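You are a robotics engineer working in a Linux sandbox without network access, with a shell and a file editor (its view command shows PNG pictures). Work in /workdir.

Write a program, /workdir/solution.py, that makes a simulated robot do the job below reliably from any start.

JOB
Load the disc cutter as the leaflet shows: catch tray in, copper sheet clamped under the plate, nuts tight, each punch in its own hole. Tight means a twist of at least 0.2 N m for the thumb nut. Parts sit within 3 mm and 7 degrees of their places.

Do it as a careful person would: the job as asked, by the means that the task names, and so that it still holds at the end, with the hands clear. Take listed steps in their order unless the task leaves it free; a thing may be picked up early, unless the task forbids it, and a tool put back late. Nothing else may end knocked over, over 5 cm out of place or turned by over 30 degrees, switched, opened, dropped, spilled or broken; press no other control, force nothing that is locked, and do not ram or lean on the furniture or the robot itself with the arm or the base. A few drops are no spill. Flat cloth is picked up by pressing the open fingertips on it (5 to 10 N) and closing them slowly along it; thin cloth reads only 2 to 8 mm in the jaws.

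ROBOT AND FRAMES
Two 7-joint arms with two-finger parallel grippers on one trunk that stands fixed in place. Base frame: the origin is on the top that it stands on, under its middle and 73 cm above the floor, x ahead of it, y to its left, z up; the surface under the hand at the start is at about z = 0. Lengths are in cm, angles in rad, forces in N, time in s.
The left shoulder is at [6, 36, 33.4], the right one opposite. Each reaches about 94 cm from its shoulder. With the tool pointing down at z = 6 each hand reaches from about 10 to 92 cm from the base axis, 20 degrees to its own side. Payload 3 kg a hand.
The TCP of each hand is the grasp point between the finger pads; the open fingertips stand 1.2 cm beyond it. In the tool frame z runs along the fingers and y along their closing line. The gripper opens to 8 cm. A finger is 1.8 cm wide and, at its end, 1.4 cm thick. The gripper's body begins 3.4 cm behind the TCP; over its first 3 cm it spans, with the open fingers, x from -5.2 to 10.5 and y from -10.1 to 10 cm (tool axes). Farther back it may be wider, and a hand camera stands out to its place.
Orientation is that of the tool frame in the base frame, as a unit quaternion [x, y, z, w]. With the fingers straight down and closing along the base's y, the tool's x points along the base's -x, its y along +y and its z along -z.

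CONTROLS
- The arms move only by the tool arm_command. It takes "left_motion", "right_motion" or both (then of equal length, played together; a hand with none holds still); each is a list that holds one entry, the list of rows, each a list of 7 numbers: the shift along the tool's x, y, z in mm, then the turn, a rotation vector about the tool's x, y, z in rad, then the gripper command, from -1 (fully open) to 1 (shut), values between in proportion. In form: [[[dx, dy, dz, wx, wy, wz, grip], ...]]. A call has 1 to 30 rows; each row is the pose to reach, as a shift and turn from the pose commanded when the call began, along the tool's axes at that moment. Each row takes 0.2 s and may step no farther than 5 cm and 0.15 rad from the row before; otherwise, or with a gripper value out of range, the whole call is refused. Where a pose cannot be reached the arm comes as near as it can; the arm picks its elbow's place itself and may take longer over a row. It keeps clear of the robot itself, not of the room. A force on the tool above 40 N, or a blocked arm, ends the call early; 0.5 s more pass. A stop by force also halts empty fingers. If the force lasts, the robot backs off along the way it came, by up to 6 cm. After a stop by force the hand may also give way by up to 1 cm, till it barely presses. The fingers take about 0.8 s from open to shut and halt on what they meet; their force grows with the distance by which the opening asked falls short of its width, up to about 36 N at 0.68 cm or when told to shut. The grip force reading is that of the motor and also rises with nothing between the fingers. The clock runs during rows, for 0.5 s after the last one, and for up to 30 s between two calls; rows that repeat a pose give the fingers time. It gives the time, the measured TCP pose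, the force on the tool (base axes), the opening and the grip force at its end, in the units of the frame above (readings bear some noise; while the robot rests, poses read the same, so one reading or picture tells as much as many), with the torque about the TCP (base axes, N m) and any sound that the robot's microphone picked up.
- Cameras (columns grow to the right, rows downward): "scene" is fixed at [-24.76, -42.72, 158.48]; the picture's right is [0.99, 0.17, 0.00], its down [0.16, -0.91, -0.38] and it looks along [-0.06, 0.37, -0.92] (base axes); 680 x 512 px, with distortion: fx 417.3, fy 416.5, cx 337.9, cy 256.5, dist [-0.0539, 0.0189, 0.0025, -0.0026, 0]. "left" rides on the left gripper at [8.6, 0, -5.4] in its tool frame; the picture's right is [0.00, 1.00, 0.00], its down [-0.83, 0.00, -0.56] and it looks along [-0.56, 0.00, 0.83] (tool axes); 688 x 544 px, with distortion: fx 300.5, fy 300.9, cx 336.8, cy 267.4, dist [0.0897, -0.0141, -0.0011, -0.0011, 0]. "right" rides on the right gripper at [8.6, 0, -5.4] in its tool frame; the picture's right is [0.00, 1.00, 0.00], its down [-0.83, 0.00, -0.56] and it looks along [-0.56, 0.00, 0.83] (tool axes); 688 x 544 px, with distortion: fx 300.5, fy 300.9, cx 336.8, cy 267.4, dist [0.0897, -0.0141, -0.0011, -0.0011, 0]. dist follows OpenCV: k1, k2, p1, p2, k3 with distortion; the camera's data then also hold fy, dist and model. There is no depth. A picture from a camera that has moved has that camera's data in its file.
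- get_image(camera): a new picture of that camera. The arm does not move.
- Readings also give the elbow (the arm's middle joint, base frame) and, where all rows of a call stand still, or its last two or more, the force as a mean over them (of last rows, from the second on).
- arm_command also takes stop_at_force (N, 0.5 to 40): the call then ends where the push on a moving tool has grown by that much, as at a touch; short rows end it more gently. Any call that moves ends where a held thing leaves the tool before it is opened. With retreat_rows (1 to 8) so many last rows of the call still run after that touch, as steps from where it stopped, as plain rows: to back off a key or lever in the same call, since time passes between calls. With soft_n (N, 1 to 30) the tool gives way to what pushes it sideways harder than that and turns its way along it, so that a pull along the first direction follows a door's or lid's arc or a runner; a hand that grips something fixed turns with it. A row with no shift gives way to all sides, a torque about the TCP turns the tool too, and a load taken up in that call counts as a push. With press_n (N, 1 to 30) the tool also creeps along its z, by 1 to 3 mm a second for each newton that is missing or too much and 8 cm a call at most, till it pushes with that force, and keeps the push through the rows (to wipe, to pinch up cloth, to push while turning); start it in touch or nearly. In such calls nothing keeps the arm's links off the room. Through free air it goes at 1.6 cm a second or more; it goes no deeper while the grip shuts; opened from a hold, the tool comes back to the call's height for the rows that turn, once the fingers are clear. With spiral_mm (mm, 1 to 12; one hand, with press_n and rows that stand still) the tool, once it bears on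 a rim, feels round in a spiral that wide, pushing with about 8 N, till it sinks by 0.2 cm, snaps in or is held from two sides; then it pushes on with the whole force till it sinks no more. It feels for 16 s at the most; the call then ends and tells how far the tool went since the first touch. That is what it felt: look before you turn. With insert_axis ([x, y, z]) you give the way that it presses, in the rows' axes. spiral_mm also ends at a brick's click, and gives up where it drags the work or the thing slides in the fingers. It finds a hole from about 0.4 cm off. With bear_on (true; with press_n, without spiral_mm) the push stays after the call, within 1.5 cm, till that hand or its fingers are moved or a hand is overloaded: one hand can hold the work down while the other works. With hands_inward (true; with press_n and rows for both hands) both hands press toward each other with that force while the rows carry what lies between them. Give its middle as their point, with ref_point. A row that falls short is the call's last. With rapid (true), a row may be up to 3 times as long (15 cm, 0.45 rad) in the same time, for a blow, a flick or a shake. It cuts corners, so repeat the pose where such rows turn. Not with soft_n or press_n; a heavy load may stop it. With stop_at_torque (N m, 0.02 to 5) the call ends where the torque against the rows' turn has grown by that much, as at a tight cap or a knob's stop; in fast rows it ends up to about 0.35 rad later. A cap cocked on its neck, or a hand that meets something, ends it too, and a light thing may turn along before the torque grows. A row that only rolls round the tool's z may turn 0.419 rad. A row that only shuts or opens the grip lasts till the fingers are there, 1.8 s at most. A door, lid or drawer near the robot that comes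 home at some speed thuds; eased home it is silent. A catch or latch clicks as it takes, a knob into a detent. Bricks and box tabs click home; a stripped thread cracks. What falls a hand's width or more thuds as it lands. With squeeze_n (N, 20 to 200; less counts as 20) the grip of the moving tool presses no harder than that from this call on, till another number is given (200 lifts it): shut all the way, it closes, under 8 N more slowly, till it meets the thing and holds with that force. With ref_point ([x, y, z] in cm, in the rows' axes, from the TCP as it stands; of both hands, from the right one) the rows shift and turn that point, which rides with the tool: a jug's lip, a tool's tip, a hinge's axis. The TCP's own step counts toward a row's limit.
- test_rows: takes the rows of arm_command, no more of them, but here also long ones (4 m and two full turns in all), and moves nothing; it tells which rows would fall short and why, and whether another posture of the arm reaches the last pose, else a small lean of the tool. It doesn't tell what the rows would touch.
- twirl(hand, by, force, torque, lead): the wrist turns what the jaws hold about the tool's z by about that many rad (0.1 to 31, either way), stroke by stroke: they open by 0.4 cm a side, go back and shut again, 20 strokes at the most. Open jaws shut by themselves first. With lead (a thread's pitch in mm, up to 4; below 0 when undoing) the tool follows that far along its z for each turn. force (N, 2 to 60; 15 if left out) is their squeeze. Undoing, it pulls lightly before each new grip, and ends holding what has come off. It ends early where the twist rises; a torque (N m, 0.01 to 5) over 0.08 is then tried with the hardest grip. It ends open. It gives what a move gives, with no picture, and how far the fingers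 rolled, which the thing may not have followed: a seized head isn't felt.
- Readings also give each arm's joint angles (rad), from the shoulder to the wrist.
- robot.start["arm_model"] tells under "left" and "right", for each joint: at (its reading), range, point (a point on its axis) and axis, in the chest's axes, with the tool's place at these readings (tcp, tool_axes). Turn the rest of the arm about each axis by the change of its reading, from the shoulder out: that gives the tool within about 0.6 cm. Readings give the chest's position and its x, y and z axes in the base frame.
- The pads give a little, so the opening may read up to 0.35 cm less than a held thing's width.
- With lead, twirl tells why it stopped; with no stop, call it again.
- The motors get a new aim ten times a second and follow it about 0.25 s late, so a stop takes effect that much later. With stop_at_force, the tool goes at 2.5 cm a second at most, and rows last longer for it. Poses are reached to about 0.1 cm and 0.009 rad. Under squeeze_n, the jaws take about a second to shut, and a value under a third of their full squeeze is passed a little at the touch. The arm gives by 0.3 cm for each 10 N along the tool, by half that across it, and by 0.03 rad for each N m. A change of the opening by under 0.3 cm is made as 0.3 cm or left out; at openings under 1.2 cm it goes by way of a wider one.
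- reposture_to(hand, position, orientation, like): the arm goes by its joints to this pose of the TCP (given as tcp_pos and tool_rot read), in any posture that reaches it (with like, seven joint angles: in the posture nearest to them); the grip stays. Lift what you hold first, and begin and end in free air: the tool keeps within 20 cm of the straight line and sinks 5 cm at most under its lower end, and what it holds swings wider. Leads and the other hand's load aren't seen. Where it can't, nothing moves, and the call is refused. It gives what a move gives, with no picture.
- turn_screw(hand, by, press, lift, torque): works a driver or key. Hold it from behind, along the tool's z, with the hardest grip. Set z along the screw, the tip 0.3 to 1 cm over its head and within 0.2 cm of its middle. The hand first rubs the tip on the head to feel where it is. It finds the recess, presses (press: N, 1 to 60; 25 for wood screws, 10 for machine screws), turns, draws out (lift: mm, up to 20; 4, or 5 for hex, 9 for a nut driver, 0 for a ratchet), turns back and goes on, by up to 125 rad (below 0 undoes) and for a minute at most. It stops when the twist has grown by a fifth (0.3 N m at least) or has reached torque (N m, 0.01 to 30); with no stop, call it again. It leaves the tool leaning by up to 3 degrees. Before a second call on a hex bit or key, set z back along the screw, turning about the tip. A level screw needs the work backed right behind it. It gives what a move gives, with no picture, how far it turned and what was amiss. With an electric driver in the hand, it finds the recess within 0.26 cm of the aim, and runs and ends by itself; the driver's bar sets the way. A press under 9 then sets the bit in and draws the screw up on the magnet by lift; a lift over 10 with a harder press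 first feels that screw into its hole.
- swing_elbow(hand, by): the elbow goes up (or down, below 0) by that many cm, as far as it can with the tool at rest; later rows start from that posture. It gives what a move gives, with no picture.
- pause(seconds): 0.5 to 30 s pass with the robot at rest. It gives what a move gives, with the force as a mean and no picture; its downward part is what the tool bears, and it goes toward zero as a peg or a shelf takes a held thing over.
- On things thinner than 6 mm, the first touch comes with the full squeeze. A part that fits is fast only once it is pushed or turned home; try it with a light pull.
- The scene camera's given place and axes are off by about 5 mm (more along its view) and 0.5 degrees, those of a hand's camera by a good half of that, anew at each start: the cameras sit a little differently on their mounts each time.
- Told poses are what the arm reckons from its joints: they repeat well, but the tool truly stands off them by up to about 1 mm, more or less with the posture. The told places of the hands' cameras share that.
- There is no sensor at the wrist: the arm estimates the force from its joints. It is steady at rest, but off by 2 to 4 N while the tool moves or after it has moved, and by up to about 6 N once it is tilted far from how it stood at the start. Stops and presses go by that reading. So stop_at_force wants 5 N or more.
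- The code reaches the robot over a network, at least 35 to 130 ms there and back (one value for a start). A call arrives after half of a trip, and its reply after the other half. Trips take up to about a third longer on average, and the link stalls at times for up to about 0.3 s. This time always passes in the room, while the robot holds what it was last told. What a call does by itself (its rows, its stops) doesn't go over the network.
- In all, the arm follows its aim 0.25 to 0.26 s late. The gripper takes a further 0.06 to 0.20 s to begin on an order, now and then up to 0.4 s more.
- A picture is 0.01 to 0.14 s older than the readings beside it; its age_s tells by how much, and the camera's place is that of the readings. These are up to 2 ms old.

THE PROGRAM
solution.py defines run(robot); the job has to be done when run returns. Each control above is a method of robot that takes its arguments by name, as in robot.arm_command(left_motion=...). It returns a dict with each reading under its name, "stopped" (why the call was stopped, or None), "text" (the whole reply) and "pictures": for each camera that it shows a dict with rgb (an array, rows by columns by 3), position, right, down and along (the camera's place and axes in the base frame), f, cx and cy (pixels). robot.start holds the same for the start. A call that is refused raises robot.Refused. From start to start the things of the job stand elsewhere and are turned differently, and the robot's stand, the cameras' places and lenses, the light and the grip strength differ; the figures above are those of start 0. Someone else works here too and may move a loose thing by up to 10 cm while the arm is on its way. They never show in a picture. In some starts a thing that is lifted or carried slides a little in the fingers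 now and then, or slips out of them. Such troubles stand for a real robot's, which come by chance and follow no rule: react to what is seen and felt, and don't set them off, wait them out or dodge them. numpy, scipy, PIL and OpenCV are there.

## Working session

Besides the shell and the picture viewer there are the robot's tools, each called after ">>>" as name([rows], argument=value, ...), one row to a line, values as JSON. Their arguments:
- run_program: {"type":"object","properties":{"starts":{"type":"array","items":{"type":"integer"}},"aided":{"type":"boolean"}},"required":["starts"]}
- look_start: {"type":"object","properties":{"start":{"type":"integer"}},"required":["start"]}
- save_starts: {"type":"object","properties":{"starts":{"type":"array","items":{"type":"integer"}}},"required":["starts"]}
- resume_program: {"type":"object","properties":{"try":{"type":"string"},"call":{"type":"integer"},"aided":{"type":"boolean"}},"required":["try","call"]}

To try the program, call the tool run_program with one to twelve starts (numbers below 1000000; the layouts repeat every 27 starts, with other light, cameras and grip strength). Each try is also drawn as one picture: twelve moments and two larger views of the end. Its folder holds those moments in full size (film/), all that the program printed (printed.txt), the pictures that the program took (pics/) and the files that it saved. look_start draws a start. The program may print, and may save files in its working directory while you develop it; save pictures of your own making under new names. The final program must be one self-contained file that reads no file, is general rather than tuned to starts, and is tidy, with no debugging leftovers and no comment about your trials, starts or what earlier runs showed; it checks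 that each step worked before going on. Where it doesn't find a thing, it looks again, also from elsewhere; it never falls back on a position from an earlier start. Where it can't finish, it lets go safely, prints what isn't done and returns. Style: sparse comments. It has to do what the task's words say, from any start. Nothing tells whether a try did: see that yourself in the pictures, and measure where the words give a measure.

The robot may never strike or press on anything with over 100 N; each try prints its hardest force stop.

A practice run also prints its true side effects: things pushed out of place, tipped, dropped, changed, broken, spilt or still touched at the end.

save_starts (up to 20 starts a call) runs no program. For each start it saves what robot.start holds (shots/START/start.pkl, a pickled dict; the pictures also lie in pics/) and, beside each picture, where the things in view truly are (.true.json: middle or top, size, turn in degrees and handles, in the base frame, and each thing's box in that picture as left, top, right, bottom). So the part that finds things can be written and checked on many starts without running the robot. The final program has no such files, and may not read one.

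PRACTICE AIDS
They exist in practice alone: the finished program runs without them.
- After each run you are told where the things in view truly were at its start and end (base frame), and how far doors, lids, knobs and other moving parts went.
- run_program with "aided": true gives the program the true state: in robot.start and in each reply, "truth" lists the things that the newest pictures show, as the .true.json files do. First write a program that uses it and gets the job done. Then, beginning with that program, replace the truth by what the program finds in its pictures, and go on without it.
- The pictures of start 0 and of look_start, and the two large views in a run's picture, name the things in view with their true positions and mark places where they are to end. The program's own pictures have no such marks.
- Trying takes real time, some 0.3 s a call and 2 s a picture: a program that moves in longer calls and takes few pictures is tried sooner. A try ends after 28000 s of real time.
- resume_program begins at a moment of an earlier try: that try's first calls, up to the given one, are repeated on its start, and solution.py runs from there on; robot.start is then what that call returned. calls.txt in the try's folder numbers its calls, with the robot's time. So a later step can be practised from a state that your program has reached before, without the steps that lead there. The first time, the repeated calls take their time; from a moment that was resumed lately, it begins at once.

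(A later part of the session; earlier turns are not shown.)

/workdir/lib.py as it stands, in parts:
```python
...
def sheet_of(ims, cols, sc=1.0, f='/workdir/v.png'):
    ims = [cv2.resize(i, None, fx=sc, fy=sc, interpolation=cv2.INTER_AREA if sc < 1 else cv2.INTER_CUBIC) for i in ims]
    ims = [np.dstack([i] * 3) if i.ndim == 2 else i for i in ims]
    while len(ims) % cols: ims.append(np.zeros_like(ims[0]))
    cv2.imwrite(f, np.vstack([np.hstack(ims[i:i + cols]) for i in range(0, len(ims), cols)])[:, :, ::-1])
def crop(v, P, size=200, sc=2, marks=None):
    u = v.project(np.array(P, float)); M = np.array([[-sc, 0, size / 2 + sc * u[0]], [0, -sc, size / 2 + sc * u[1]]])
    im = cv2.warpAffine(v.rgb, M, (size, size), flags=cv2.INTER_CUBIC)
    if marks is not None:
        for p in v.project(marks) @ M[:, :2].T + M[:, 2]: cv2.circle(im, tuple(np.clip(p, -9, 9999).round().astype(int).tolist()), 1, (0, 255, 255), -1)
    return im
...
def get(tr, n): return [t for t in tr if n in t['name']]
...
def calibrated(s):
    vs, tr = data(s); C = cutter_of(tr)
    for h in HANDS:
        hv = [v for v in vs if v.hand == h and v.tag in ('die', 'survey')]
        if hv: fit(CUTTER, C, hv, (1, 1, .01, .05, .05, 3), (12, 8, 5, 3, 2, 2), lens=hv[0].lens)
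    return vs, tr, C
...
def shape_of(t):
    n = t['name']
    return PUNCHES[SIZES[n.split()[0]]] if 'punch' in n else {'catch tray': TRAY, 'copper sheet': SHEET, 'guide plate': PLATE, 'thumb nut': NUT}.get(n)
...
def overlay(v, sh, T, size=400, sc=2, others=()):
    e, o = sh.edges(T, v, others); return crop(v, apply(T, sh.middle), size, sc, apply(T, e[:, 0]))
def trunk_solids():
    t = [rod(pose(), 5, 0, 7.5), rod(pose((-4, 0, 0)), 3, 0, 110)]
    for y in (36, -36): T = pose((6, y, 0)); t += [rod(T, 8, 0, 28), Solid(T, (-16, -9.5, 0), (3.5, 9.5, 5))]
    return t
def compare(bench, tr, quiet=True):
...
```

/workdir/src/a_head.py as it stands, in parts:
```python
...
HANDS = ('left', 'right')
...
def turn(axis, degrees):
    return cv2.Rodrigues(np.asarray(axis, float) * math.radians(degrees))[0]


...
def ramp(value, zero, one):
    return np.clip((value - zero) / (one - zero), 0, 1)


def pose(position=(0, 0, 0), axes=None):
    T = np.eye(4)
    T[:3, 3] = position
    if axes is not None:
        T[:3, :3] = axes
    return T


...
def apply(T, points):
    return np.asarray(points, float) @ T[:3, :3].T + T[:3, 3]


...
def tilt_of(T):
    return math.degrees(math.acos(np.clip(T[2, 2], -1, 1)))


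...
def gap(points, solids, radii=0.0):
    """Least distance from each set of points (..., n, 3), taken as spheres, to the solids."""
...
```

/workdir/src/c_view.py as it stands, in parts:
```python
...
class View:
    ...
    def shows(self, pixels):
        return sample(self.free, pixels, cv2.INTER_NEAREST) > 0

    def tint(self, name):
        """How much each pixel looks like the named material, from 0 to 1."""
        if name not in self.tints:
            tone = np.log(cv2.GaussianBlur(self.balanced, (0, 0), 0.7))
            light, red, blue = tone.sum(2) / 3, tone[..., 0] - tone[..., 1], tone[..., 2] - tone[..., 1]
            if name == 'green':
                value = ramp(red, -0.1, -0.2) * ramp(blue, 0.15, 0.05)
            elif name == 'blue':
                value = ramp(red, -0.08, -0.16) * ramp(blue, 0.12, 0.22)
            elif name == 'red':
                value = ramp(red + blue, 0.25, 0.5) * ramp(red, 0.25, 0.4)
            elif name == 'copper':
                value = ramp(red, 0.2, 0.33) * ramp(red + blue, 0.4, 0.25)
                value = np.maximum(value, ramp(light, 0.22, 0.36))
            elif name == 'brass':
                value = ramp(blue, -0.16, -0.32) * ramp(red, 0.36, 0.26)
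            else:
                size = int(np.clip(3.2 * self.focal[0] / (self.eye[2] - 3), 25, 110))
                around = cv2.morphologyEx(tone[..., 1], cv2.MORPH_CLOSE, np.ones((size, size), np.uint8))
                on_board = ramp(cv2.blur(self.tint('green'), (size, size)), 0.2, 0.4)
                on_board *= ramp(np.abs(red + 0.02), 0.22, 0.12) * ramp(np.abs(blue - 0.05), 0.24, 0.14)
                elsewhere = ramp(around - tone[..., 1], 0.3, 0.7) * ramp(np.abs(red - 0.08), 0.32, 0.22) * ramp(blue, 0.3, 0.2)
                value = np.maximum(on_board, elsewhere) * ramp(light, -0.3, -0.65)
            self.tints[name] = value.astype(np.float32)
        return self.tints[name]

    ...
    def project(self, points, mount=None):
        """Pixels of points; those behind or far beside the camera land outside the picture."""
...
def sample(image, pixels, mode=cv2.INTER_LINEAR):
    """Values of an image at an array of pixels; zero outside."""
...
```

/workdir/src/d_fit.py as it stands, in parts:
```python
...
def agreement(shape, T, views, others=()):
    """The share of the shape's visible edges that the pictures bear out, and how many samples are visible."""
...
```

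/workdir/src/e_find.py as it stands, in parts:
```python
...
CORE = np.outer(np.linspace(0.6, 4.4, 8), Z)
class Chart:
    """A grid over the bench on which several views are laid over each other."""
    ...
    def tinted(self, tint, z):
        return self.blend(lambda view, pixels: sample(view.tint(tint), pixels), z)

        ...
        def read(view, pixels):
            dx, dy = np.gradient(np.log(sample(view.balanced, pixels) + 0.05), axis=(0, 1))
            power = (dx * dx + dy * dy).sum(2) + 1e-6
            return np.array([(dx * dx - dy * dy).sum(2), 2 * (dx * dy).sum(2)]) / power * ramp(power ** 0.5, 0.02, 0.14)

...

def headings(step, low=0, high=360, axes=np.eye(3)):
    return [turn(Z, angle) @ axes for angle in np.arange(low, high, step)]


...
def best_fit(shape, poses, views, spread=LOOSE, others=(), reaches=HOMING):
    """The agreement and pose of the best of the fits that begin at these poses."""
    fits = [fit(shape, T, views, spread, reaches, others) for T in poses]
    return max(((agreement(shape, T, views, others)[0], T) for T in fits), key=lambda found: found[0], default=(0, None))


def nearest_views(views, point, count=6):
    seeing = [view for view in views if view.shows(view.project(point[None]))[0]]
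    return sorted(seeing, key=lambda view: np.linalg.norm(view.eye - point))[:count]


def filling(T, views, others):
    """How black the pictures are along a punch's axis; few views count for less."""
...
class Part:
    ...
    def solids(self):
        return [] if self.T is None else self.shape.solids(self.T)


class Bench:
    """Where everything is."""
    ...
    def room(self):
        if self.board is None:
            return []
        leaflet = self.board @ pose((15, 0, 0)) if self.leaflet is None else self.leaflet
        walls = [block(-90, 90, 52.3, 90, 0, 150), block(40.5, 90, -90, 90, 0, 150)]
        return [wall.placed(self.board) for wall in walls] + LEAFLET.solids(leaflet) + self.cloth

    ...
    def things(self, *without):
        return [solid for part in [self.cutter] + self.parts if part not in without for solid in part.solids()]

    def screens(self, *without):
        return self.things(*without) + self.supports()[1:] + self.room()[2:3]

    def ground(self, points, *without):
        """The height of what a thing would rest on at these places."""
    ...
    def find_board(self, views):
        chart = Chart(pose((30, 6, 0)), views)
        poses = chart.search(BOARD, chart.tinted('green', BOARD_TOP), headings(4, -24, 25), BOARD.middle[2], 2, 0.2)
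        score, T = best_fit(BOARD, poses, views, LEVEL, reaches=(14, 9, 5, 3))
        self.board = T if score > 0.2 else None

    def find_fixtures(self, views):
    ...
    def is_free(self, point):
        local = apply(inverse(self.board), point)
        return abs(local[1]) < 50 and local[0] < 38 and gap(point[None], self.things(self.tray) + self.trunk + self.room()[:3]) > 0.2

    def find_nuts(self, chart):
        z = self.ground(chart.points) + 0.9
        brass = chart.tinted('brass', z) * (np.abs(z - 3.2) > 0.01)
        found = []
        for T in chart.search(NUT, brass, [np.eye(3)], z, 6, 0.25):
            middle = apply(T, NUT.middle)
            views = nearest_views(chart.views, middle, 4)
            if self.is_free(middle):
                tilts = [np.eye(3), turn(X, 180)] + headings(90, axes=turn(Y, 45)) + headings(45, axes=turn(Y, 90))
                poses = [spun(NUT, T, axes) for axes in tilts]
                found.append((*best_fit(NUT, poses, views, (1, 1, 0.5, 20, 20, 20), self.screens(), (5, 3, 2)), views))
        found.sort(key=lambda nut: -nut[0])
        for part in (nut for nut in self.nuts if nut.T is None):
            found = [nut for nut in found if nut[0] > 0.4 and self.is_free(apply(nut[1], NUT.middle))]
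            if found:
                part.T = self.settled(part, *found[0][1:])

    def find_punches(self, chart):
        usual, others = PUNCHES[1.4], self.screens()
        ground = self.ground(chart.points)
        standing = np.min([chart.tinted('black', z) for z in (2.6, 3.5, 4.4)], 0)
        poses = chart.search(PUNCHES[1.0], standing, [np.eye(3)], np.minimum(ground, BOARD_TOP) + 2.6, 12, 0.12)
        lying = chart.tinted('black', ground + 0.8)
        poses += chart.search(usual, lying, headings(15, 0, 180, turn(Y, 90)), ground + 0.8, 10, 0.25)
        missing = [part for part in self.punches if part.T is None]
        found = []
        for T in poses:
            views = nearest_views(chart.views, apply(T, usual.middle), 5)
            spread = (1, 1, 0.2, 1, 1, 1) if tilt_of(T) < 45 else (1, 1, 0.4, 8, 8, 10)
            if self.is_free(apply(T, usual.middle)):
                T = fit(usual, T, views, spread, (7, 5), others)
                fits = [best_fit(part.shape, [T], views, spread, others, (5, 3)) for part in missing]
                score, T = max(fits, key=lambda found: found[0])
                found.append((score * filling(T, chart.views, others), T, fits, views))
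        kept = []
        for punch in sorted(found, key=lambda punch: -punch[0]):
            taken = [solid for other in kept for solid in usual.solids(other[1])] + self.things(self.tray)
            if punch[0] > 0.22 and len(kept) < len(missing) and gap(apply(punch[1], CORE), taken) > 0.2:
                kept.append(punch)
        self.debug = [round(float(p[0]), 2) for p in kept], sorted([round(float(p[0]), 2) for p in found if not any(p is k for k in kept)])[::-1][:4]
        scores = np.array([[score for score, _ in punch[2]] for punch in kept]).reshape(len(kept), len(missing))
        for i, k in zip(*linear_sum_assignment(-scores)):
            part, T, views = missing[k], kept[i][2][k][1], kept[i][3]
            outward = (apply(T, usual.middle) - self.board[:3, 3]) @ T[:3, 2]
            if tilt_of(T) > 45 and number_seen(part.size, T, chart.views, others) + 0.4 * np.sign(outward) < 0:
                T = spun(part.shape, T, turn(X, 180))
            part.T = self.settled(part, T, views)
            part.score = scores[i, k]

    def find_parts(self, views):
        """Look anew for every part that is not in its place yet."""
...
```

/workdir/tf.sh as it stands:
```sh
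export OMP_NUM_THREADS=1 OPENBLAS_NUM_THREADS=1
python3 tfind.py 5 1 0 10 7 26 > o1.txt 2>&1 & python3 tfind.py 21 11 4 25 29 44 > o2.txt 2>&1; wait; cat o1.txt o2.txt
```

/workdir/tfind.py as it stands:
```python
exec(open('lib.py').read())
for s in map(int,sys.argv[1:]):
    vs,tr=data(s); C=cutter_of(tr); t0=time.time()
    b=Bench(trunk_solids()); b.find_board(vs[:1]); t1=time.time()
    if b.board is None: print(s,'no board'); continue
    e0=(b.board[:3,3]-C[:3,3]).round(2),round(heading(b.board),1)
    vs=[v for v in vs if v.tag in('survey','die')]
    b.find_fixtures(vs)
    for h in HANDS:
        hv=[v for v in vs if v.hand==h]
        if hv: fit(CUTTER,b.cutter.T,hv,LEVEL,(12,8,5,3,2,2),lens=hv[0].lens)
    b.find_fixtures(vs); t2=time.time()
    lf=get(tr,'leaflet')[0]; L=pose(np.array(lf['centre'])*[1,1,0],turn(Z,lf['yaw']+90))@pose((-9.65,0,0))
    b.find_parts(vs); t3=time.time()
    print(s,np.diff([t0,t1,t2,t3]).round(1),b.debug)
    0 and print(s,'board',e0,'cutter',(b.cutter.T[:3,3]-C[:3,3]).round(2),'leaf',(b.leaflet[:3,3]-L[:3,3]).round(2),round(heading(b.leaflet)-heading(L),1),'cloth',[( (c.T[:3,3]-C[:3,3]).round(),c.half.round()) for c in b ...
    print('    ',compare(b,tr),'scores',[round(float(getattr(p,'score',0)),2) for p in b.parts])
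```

View /workdir/v.png

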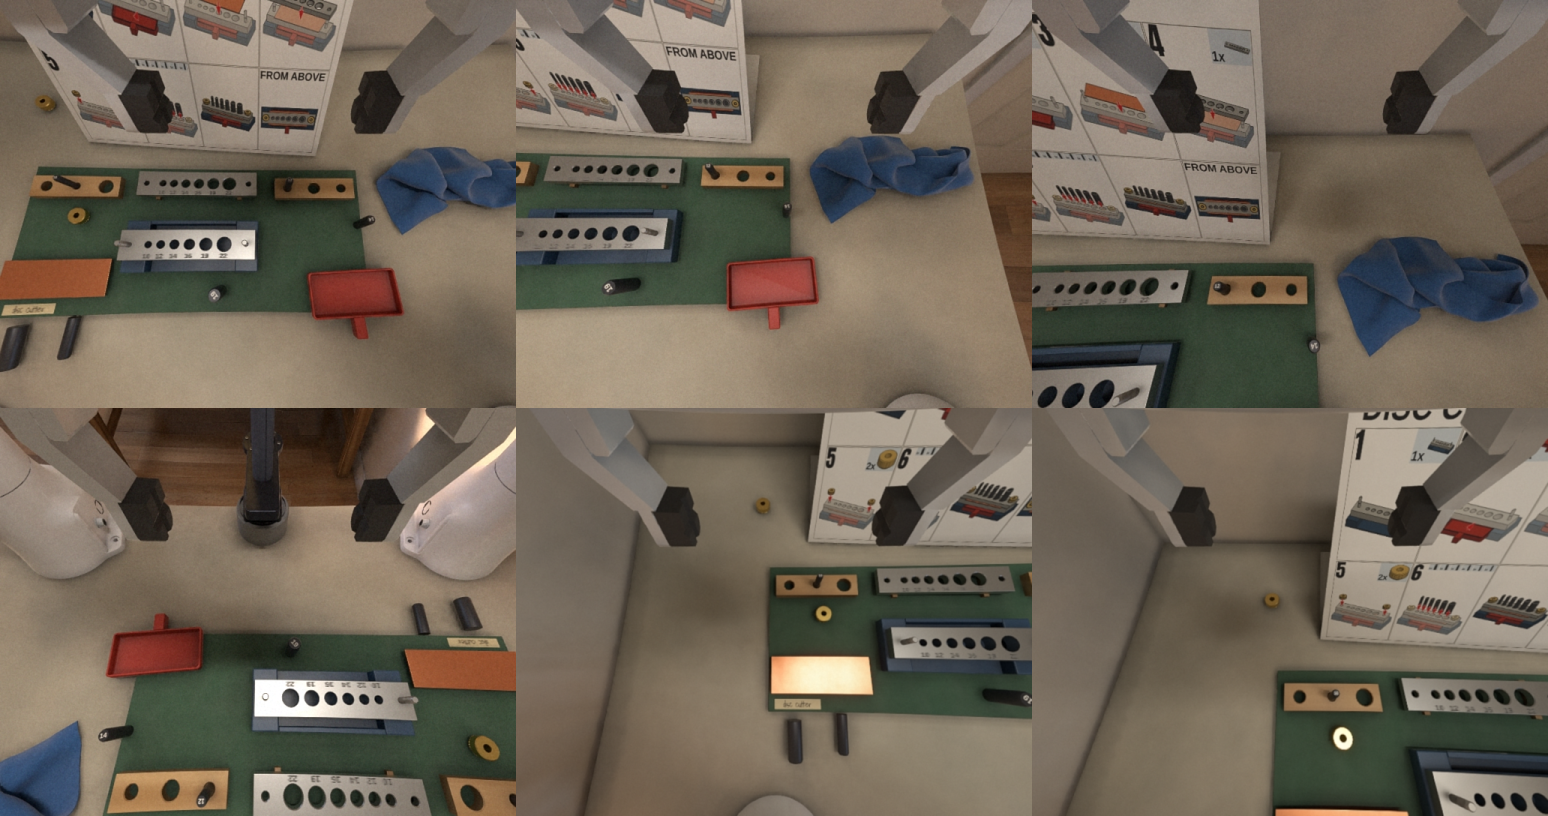

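```bash
cd /workdir && cat > t.py <<'EOF'
exec(open('lib.py').read())
import cProfile,pstats
ims=[]
for s in (0,1,10):
    vs,tr,C=calibrated(s)
    vs=[v for v in vs if v.tag in('survey','die')]
    b=Bench(trunk_solids()); b.find_board(vs[:1]); b.find_fixtures(vs)
    pr=cProfile.Profile(); pr.enable(); b.find_parts(vs); pr.disable()
    print(s,compare(b,tr),b.debug)
    for p in b.punches:
        if p.T is not None and min(np.linalg.norm(p.middle-t['centre']) for t in get(tr,'punch'))>1:
            print((p.middle-C[:3,3]).round(1))
            for v in nearest_views(vs,p.middle,4): ims.append(overlay(v,p.shape,p.T,300,2.5))
pstats.Stats(pr).sort_stats('cumtime').print_stats(25)
sheet_of(ims,4)
EOF
OMP_NUM_THREADS=1 python3 t.py | cut -c1-170
```

```text
0 ['BAD 14 mm punch e[-21.17, -6.86, -1.11] tilt 90/0 dy 0.0 s0.29'] ([0.76, 0.73, 0.67, 0.66, 0.56, 0.37], [0.46, 0.36, 0.35, 0.34])
[-10.3  -7.5   2.4]
1 ['16 mm punch top->[1.0, -0.0] at x-13', 'BAD 22 mm punch e[36.66, -3.69, -0.01] tilt 90/90 dy 0.0 s0.46'] ([0.69, 0.69, 0.67, 0.62, 0.57, 0.46], [0.45, 0.34, 0.26, 0.2
[23.  20.4  1.1]
10 ['BAD thumb nut e[0.09, 0.04, 0.2] tilt 90/49 dy 0.0 s0.00', 'BAD 14 mm punch e[20.96, 45.76, -2.81] tilt 90/0 dy 0.0 s0.63'] ([0.72, 0.7, 0.68, 0.6, 0.53, 0.49], [0.4
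[22.9 21.8  0.7]
         4161294 function calls (4159449 primitive calls) in 15.930 seconds

   Ordered by: cumulative time
   List reduced from 295 to 25 due to restriction <25>

   ncalls  tottime  percall  cumtime  percall filename:lineno(function)
        1    0.000    0.000   15.930   15.930 /workdir/src/e_find.py:282(find_parts)
        3    0.001    0.000    8.814    2.938 /workdir/src/e_find.py:213(find_large)
      135    0.002    0.000    7.815    0.058 /workdir/src/e_find.py:89(best_fit)
      269    0.179    0.001    7.105    0.026 /workdir/src/d_fit.py:100(fit)
     5092    0.085    0.000    4.588    0.001 {built-in method builtins.sum}
       11    0.170    0.015    4.379    0.398 /workdir/src/e_find.py:65(search)
        1    0.001    0.001    4.032    4.032 /workdir/src/e_find.py:250(find_punches)
     1252    0.016    0.000    3.812    0.003 /workdir/src/e_find.py:70(<genexpr>)
      770    3.796    0.005    3.796    0.005 {filter2D}
     4610    0.701    0.000    3.232    0.001 /workdir/src/d_fit.py:64(nearest_edges)
     4840    0.184    0.000    3.158    0.001 /workdir/src/d_fit.py:51(edges)
        1    0.001    0.001    3.034    3.034 /workdir/src/e_find.py:233(find_nuts)
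    33638    1.524    0.000    2.804    0.000 /workdir/src/c_view.py:76(project)
       13    0.181    0.014    2.306    0.177 /workdir/src/e_find.py:26(blend)
     4599    0.077    0.000    1.805    0.000 /workdir/src/d_fit.py:123(misses)
      256    0.014    0.000    1.623    0.006 /workdir/src/d_fit.py:89(agreement)
    62107    1.607    0.000    1.607    0.000 {method 'reduce' of 'numpy.ufunc' objects}
7484/5652    0.004    0.000    1.493    0.000 {built-in method builtins.max}
      369    0.001    0.000    1.490    0.004 /workdir/src/e_find.py:92(<genexpr>)
        9    0.000    0.000    1.456    0.162 /workdir/src/e_find.py:35(tinted)
     4840    0.128    0.000    1.223    0.000 /workdir/src/d_fit.py:35(outline)
    33041    0.187    0.000    1.110    0.000 /workdir/src/c_view.py:89(sample)
     9968    0.972    0.000    1.060    0.000 /workdir/src/a_head.py:133(hidden)
    25212    0.013    0.000    0.896    0.000 {method 'sum' of 'numpy.ndarray' objects}
```

View /workdir/v.png

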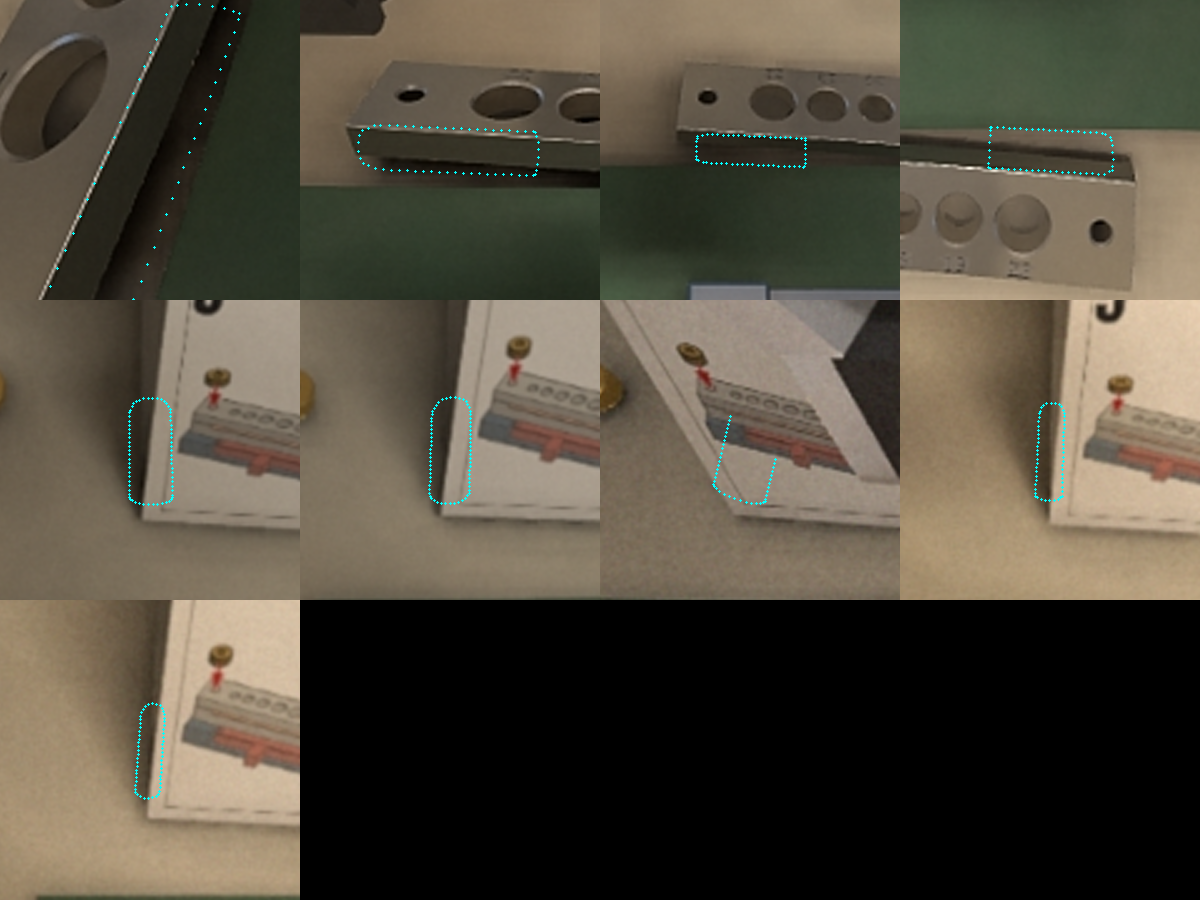

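```bash
cd /workdir && cat > t.py <<'EOF'
exec(open('lib.py').read())
ims=[]
for s,n in ((0,'fourteen'),(1,'twenty-two'),(10,'fourteen')):
    vs,tr,C=calibrated(s)
    vs=[v for v in vs if v.tag in('survey','die')]
    b=Bench(trunk_solids()); b.find_board(vs[:1]); b.find_fixtures(vs)
    t=get(tr,n)[0]; c=np.array(t['centre']); sh=shape_of(t)
    T=pose(c,turn(Y,t['tilt']))@pose(-sh.middle)
    nv=nearest_views(vs,c,5)
    ch=Chart(b.board,vs,b.trunk+b.room()[2:3])
    st=np.min([ch.tinted('black', z) for z in (2.6, 3.5, 4.4)], 0); ly=ch.tinted('black',b.ground(ch.points)+.8)
    cell=np.unravel_index(np.linalg.norm(ch.points[...,:2]-c[:2],axis=2).argmin(),ch.points.shape[:2])
    print(s,agreement(sh,fit(sh,T,nv,LOOSE),nv),filling(T,vs,b.screens()),st[0][cell],ly[0][cell])
    for v in nv:
        ims.append(crop(v,c,200,2)); 
    for v in nv:
        r=v.rgb; v.rgb=np.dstack([np.uint8(v.tint('black')*255)]*3); ims.append(crop(v,c,200,2)); v.rgb=r
    while len(ims)%10: ims.append(ims[-1]*0)
sheet_of(ims,10,.8)
EOF
OMP_NUM_THREADS=1 python3 t.py | cut -c1-170
```

```text
0 (np.float64(0.6379863302765294), 271) 0.5391622768155522 0.19568287 0.018253367
1 (np.float64(0.7472552376158944), 339) 0.7419339506870445 0.20229617 0.5144048
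10 (np.float64(0.6229862485517289), 285) 0.7998627070852891 0.5672313 0.6880205
```

View /workdir/v.png

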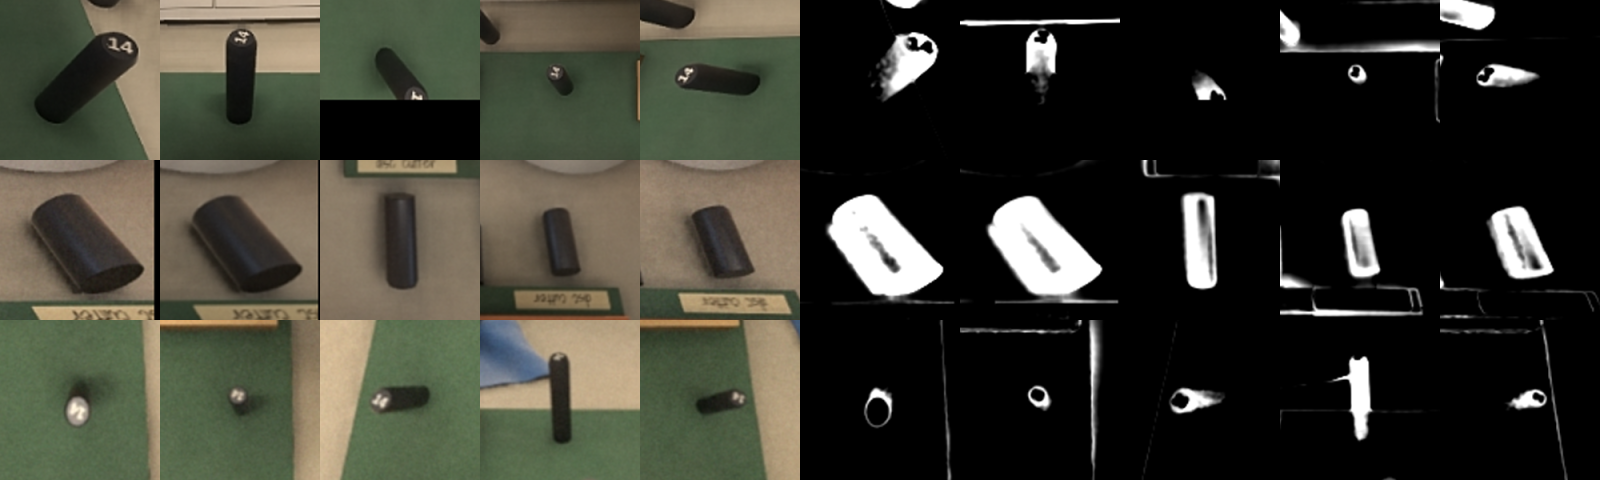

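```bash
cd /workdir && cat > t.py <<'EOF'
exec(open('lib.py').read())
for s in (0,10,5,7,26,21,11,4,25,29,44,1):
    vs,tr,C=calibrated(s)
    vs=[v for v in vs if v.tag in('survey','die')]
    out={h:[] for h in HANDS}; brd={h:[] for h in HANDS}
    for t in get(tr,'punch'):
        c=np.array(t['centre'])
        if t['tilt']>5 or c[2]<3 or 'ten ' in t['name'][:4] or 'twelve' in t['name']: continue
        for v in nearest_views(vs,c,6):
            if np.linalg.norm((v.eye-c)[:2])<.5*(v.eye-c)[2]: continue
            tone=np.log(cv2.GaussianBlur(v.balanced,(0,0),.7))
            px=v.project(c+np.outer([-2,-1],Z)); pb=v.project(apply(C,[[-6,0,.9],[5,8,.9],[0,-14,.9]]))
            if v.shows(px).all():
                a=sample(tone,px); out[v.hand]+=[[x[0]-x[1],x[2]-x[1],x.mean()] for x in a]
            a=sample(tone,pb[v.shows(pb)]); brd[v.hand]+=[[x[0]-x[1],x[2]-x[1],x.mean()] for x in a]
    for h in HANDS:
        if out[h]: print(s,h,'punch',np.percentile(out[h],(10,50,90),axis=0).T.round(2).tolist(),'board',np.median(brd[h],0).round(2))
EOF
OMP_NUM_THREADS=1 python3 t.py | cut -c1-170
```

```text
0 right punch [[-0.29, -0.24, -0.0], [-0.03, 0.03, 0.07], [-1.99, -1.66, -1.46]] board [-0.35 -0.05 -0.75]
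10 left punch [[-0.16, -0.15, -0.12], [-0.02, 0.01, 0.02], [-1.61, -1.56, -1.54]] board [-0.26 -0.08 -0.79]
10 right punch [[-0.21, -0.19, -0.16], [-0.0, 0.01, 0.02], [-1.83, -1.78, -1.73]] board [-0.28 -0.09 -0.67]
5 left punch [[-0.15, -0.1, -0.06], [-0.01, 0.01, 0.03], [-1.89, -1.74, -1.66]] board [-0.26 -0.09 -0.94]
5 right punch [[-0.17, -0.14, -0.12], [-0.0, 0.01, 0.02], [-1.79, -1.75, -1.65]] board [-0.27 -0.07 -0.68]
7 left punch [[-0.17, -0.14, -0.09], [0.01, 0.02, 0.12], [-2.58, -2.1, -1.75]] board [-0.28 -0.11 -1.06]
7 right punch [[-0.17, -0.13, -0.09], [0.02, 0.05, 0.12], [-2.22, -1.98, -1.44]] board [-0.27 -0.08 -0.74]
21 left punch [[-0.21, -0.15, -0.13], [-0.01, 0.01, 0.04], [-2.04, -1.98, -1.94]] board [-0.27 -0.08 -0.96]
21 right punch [[-0.17, -0.15, -0.11], [-0.07, -0.01, 0.04], [-2.57, -2.41, -2.26]] board [-0.27 -0.08 -1.03]
11 left punch [[-0.29, -0.2, -0.03], [-0.07, 0.01, 0.09], [-2.28, -1.96, -1.55]] board [-0.26 -0.1  -1.1 ]
11 right punch [[-0.27, -0.22, -0.17], [-0.0, 0.02, 0.11], [-2.09, -2.02, -1.91]] board [-0.27 -0.09 -1.07]
4 left punch [[-0.2, -0.17, -0.14], [-0.04, 0.04, 0.11], [-2.07, -2.04, -1.82]] board [-0.28 -0.08 -1.03]
4 right punch [[-0.19, -0.18, -0.15], [-0.02, 0.04, 0.08], [-2.32, -2.24, -2.12]] board [-0.29 -0.06 -1.08]
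25 left punch [[0.09, 0.12, 0.15], [-0.22, -0.15, -0.08], [-1.38, -0.98, -0.57]] board [-0.28 -0.08 -1.04]
25 right punch [[0.1, 0.13, 0.16], [-0.24, -0.16, -0.07], [-1.52, -1.5, -0.69]] board [-0.28 -0.07 -0.86]
29 left punch [[-0.18, -0.13, -0.08], [0.01, 0.02, 0.11], [-1.71, -1.62, -1.54]] board [-0.26 -0.1  -0.94]
29 right punch [[-0.21, -0.17, -0.14], [0.05, 0.09, 0.13], [-2.0, -1.87, -1.72]] board [-0.27 -0.09 -1.01]
44 left punch [[-0.21, -0.18, -0.14], [0.01, 0.03, 0.05], [-1.95, -1.89, -1.83]] board [-0.28 -0.07 -0.95]
44 right punch [[-0.2, -0.17, -0.09], [-0.02, -0.0, 0.01], [-2.12, -2.08, -2.04]] board [-0.26 -0.08 -1.03]
1 left punch [[-0.17, -0.12, -0.08], [0.01, 0.05, 0.13], [-2.34, -1.94, -1.57]] board [-0.28 -0.07 -0.95]
1 right punch [[-0.22, -0.13, -0.06], [-0.03, 0.03, 0.12], [-2.44, -2.2, -1.64]] board [-0.3  -0.08 -0.81]
```

```bash
cd /workdir && python3 - <<'EOF'
import re
p='src/c_view.py'; s=open(p).read()
old=s[s.index("                elsewhere = ramp(around"):s.index("            self.tints[name] = value")]
new="""                grey = np.maximum(ramp(np.abs(red - 0.08), 0.32, 0.22), ramp(light, -1.25, -1.55) * ramp(red, 0.3, 0.2))
                sunk = ramp(around - tone[..., 1], 0.3, 0.7) * grey * ramp(blue, 0.3, 0.2)
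                value = np.maximum(on_board, sunk) * ramp(light, -0.3, -0.65)
"""
s=s.replace(old,new); open(p,'w').write(s)
p='src/e_find.py'; s=open(p).read()
old=s[s.index("        missing = [part for part in self.punches if part.T is None]\n        found = []"):s.index("        self.debug = ")]
new="""        missing = [part for part in self.punches if part.T is None]
        found = []
        for T in poses:
            views = nearest_views(chart.views, apply(T, usual.middle), 5)
            spread = (1, 1, 0.2, 1, 1, 1) if tilt_of(T) < 45 else (1, 1, 0.4, 8, 8, 10)
            if self.is_free(apply(T, usual.middle)):
                _, T = max((best_fit(PUNCHES[size], [T], views, spread, others, (7, 5)) for size in (1.2, 1.9)), key=first)
                fits = [best_fit(part.shape, [T], views, spread, others, (5, 3)) for part in missing]
                (score, T), part = max(zip(fits, missing), key=lambda fitted: fitted[0][0])
                if self.could_rest(part, T):
                    found.append((score * filling(T, chart.views, others), T, fits, views))
        kept = []
        for punch in sorted(found, key=first, reverse=True):
            taken = [solid for other in kept for solid in usual.solids(other[1])]
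            if punch[0] > 0.25 and len(kept) < len(missing) and gap(apply(punch[1], CORE), taken) > 0.2:
                kept.append(punch)
"""
s=s.replace(old,new)
s=s.replace("""    def find_nuts(self, chart):""","""    def could_rest(self, part, T):
        points = apply(T, part.shape.points)
        clear = gap(points, self.things(self.tray, part) + self.room()[:3] + self.trunk) > -0.35
        return clear and (points[:, 2] - self.ground(points, part)).min() < 0.8

    def find_nuts(self, chart):""")
s=s.replace("""def headings(step""","""def first(items):
    return items[0]


def headings(step""")
s=s.replace("key=lambda found: found[0], default","key=first, default").replace("found.sort(key=lambda nut: -nut[0])","found.sort(key=first, reverse=True)")
open(p,'w').write(s)
EOF
bash tf.sh | cut -c1-260
```

```text
5 [ 0.2  4.4 13.8] ([0.83, 0.69, 0.66, 0.64, 0.64, 0.63], [0.43, 0.33, 0.32, 0.3])
     ['BAD thumb nut e[0.47, 0.17, -0.0] tilt 90/90 dy 0.0 s0.00', '16 mm punch top->[1.0, 0.0] at x17'] scores [0.76, 0.86, 0.77, 0.0, 0.0, 0.72, 0.78, 0.78, 0.68, 0.84, 0.9]
1 [ 0.2  4.2 14.3] ([0.67, 0.67, 0.67, 0.67, 0.6, 0.43], [0.34, 0.28, 0.28, 0.23])
     ['16 mm punch top->[1.0, -0.0] at x-13', '22 mm punch top->[-1.0, -0.0] at x-14'] scores [0.65, 0.9, 0.85, 0.0, 0.0, 0.76, 0.76, 0.84, 0.73, 0.71, 0.59]
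0 [ 0.2  3.4 11.5] ([0.79, 0.77, 0.74, 0.68, 0.67, 0.56], [0.46, 0.43, 0.31, 0.24])
     ['BAD 19 mm punch e[0.02, -0.03, -0.46] tilt 0/0 dy 0.0 s0.91'] scores [0.7, 0.96, 0.91, 0.0, 0.0, 0.88, 0.8, 0.92, 0.89, 0.91, 0.96]
10 [ 0.2  4.8 14.6] ([0.72, 0.7, 0.68, 0.6, 0.56, 0.53], [0.48, 0.43, 0.37, 0.28])
     ['BAD thumb nut e[0.1, 0.03, 0.2] tilt 90/49 dy 0.0 s0.00'] scores [0.71, 0.82, 0.8, 0.0, 0.0, 0.6, 0.68, 0.7, 0.8, 0.83, 0.8]
7 [ 0.2  4.4 14.4] ([0.78, 0.77, 0.69, 0.66, 0.65, 0.48], [0.3, 0.29, 0.28, 0.26])
     ['14 mm punch top->[-1.0, 0.0] at x-13'] scores [0.74, 0.93, 0.88, 0.0, 0.0, 0.75, 0.78, 0.72, 0.87, 0.66, 0.89]
26 [ 0.2  4.4 13.5] ([0.78, 0.73, 0.71, 0.66, 0.66, 0.62], [0.37, 0.36, 0.34, 0.33])
     ['14 mm punch top->[-1.0, 0.0] at x-12'] scores [0.68, 0.92, 0.83, 0.0, 0.0, 0.75, 0.7, 0.71, 0.91, 0.82, 0.92]
21 [ 0.2  4.1 13.7] ([0.79, 0.7, 0.65, 0.64, 0.62, 0.58], [0.35, 0.34, 0.33, 0.3])
     ['19 mm punch top->[1.0, 0.1] at x17', '22 mm punch top->[-1.0, -0.0] at x-14'] scores [0.66, 0.92, 0.83, 0.0, 0.0, 0.71, 0.65, 0.77, 0.85, 0.74, 0.7]
11 [ 0.2  4.2 14.1] ([0.63, 0.6, 0.58, 0.55, 0.52, 0.45], [0.58, 0.29, 0.28, 0.27])
     ['BAD thumb nut e[-0.21, -0.29, -0.05] tilt 0/0 dy 0.0 s0.00'] scores [0.62, 0.57, 0.63, 0.0, 0.0, 0.51, 0.68, 0.61, 0.72, 0.67, 0.59]
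4 [ 0.2  4.6 12.9] ([0.71, 0.7, 0.64, 0.59, 0.57, 0.57], [0.42, 0.39, 0.32, 0.29])
     ['BAD thumb nut e[0.03, 0.12, -0.12] tilt 4/0 dy 0.0 s0.00', '16 mm punch top->[1.0, 0.0] at x17', '22 mm punch top->[-1.0, -0.1] at x17'] scores [0.75, 0.88, 0.84, 0.0, 0.0, 0.67, 0.73, 0.84, 0.65, 0.78, 0.66]
25 [ 0.2  4.7 14.7] ([0.77, 0.71, 0.71, 0.71, 0.63, 0.57], [0.49, 0.31, 0.31, 0.27])
     ['22 mm punch top->[1.0, -0.0] at x-12'] scores [0.68, 0.84, 0.84, 0.0, 0.0, 0.65, 0.8, 0.82, 0.77, 0.92, 0.7]
29 [ 0.2  4.2 14.3] ([0.66, 0.64, 0.58, 0.57, 0.49, 0.41], [0.4, 0.35, 0.22, 0.22])
     ['BAD 22 mm punch e[1.65, -0.23, -1.51] tilt 90/0 dy 0.0 s0.67'] scores [0.77, 0.78, 0.75, 0.0, 0.0, 0.72, 0.64, 0.71, 0.76, 0.8, 0.67]
44 [ 0.2  4.4 13.1] ([0.7, 0.65, 0.64, 0.64, 0.57, 0.55], [0.63, 0.31, 0.29, 0.27])
     ['BAD 22 mm punch e[-0.02, 0.06, -0.15] tilt 85/90 dy 0.0 s0.63'] scores [0.71, 0.77, 0.79, 0.0, 0.0, 0.64, 0.74, 0.78, 0.72, 0.75, 0.63]
```

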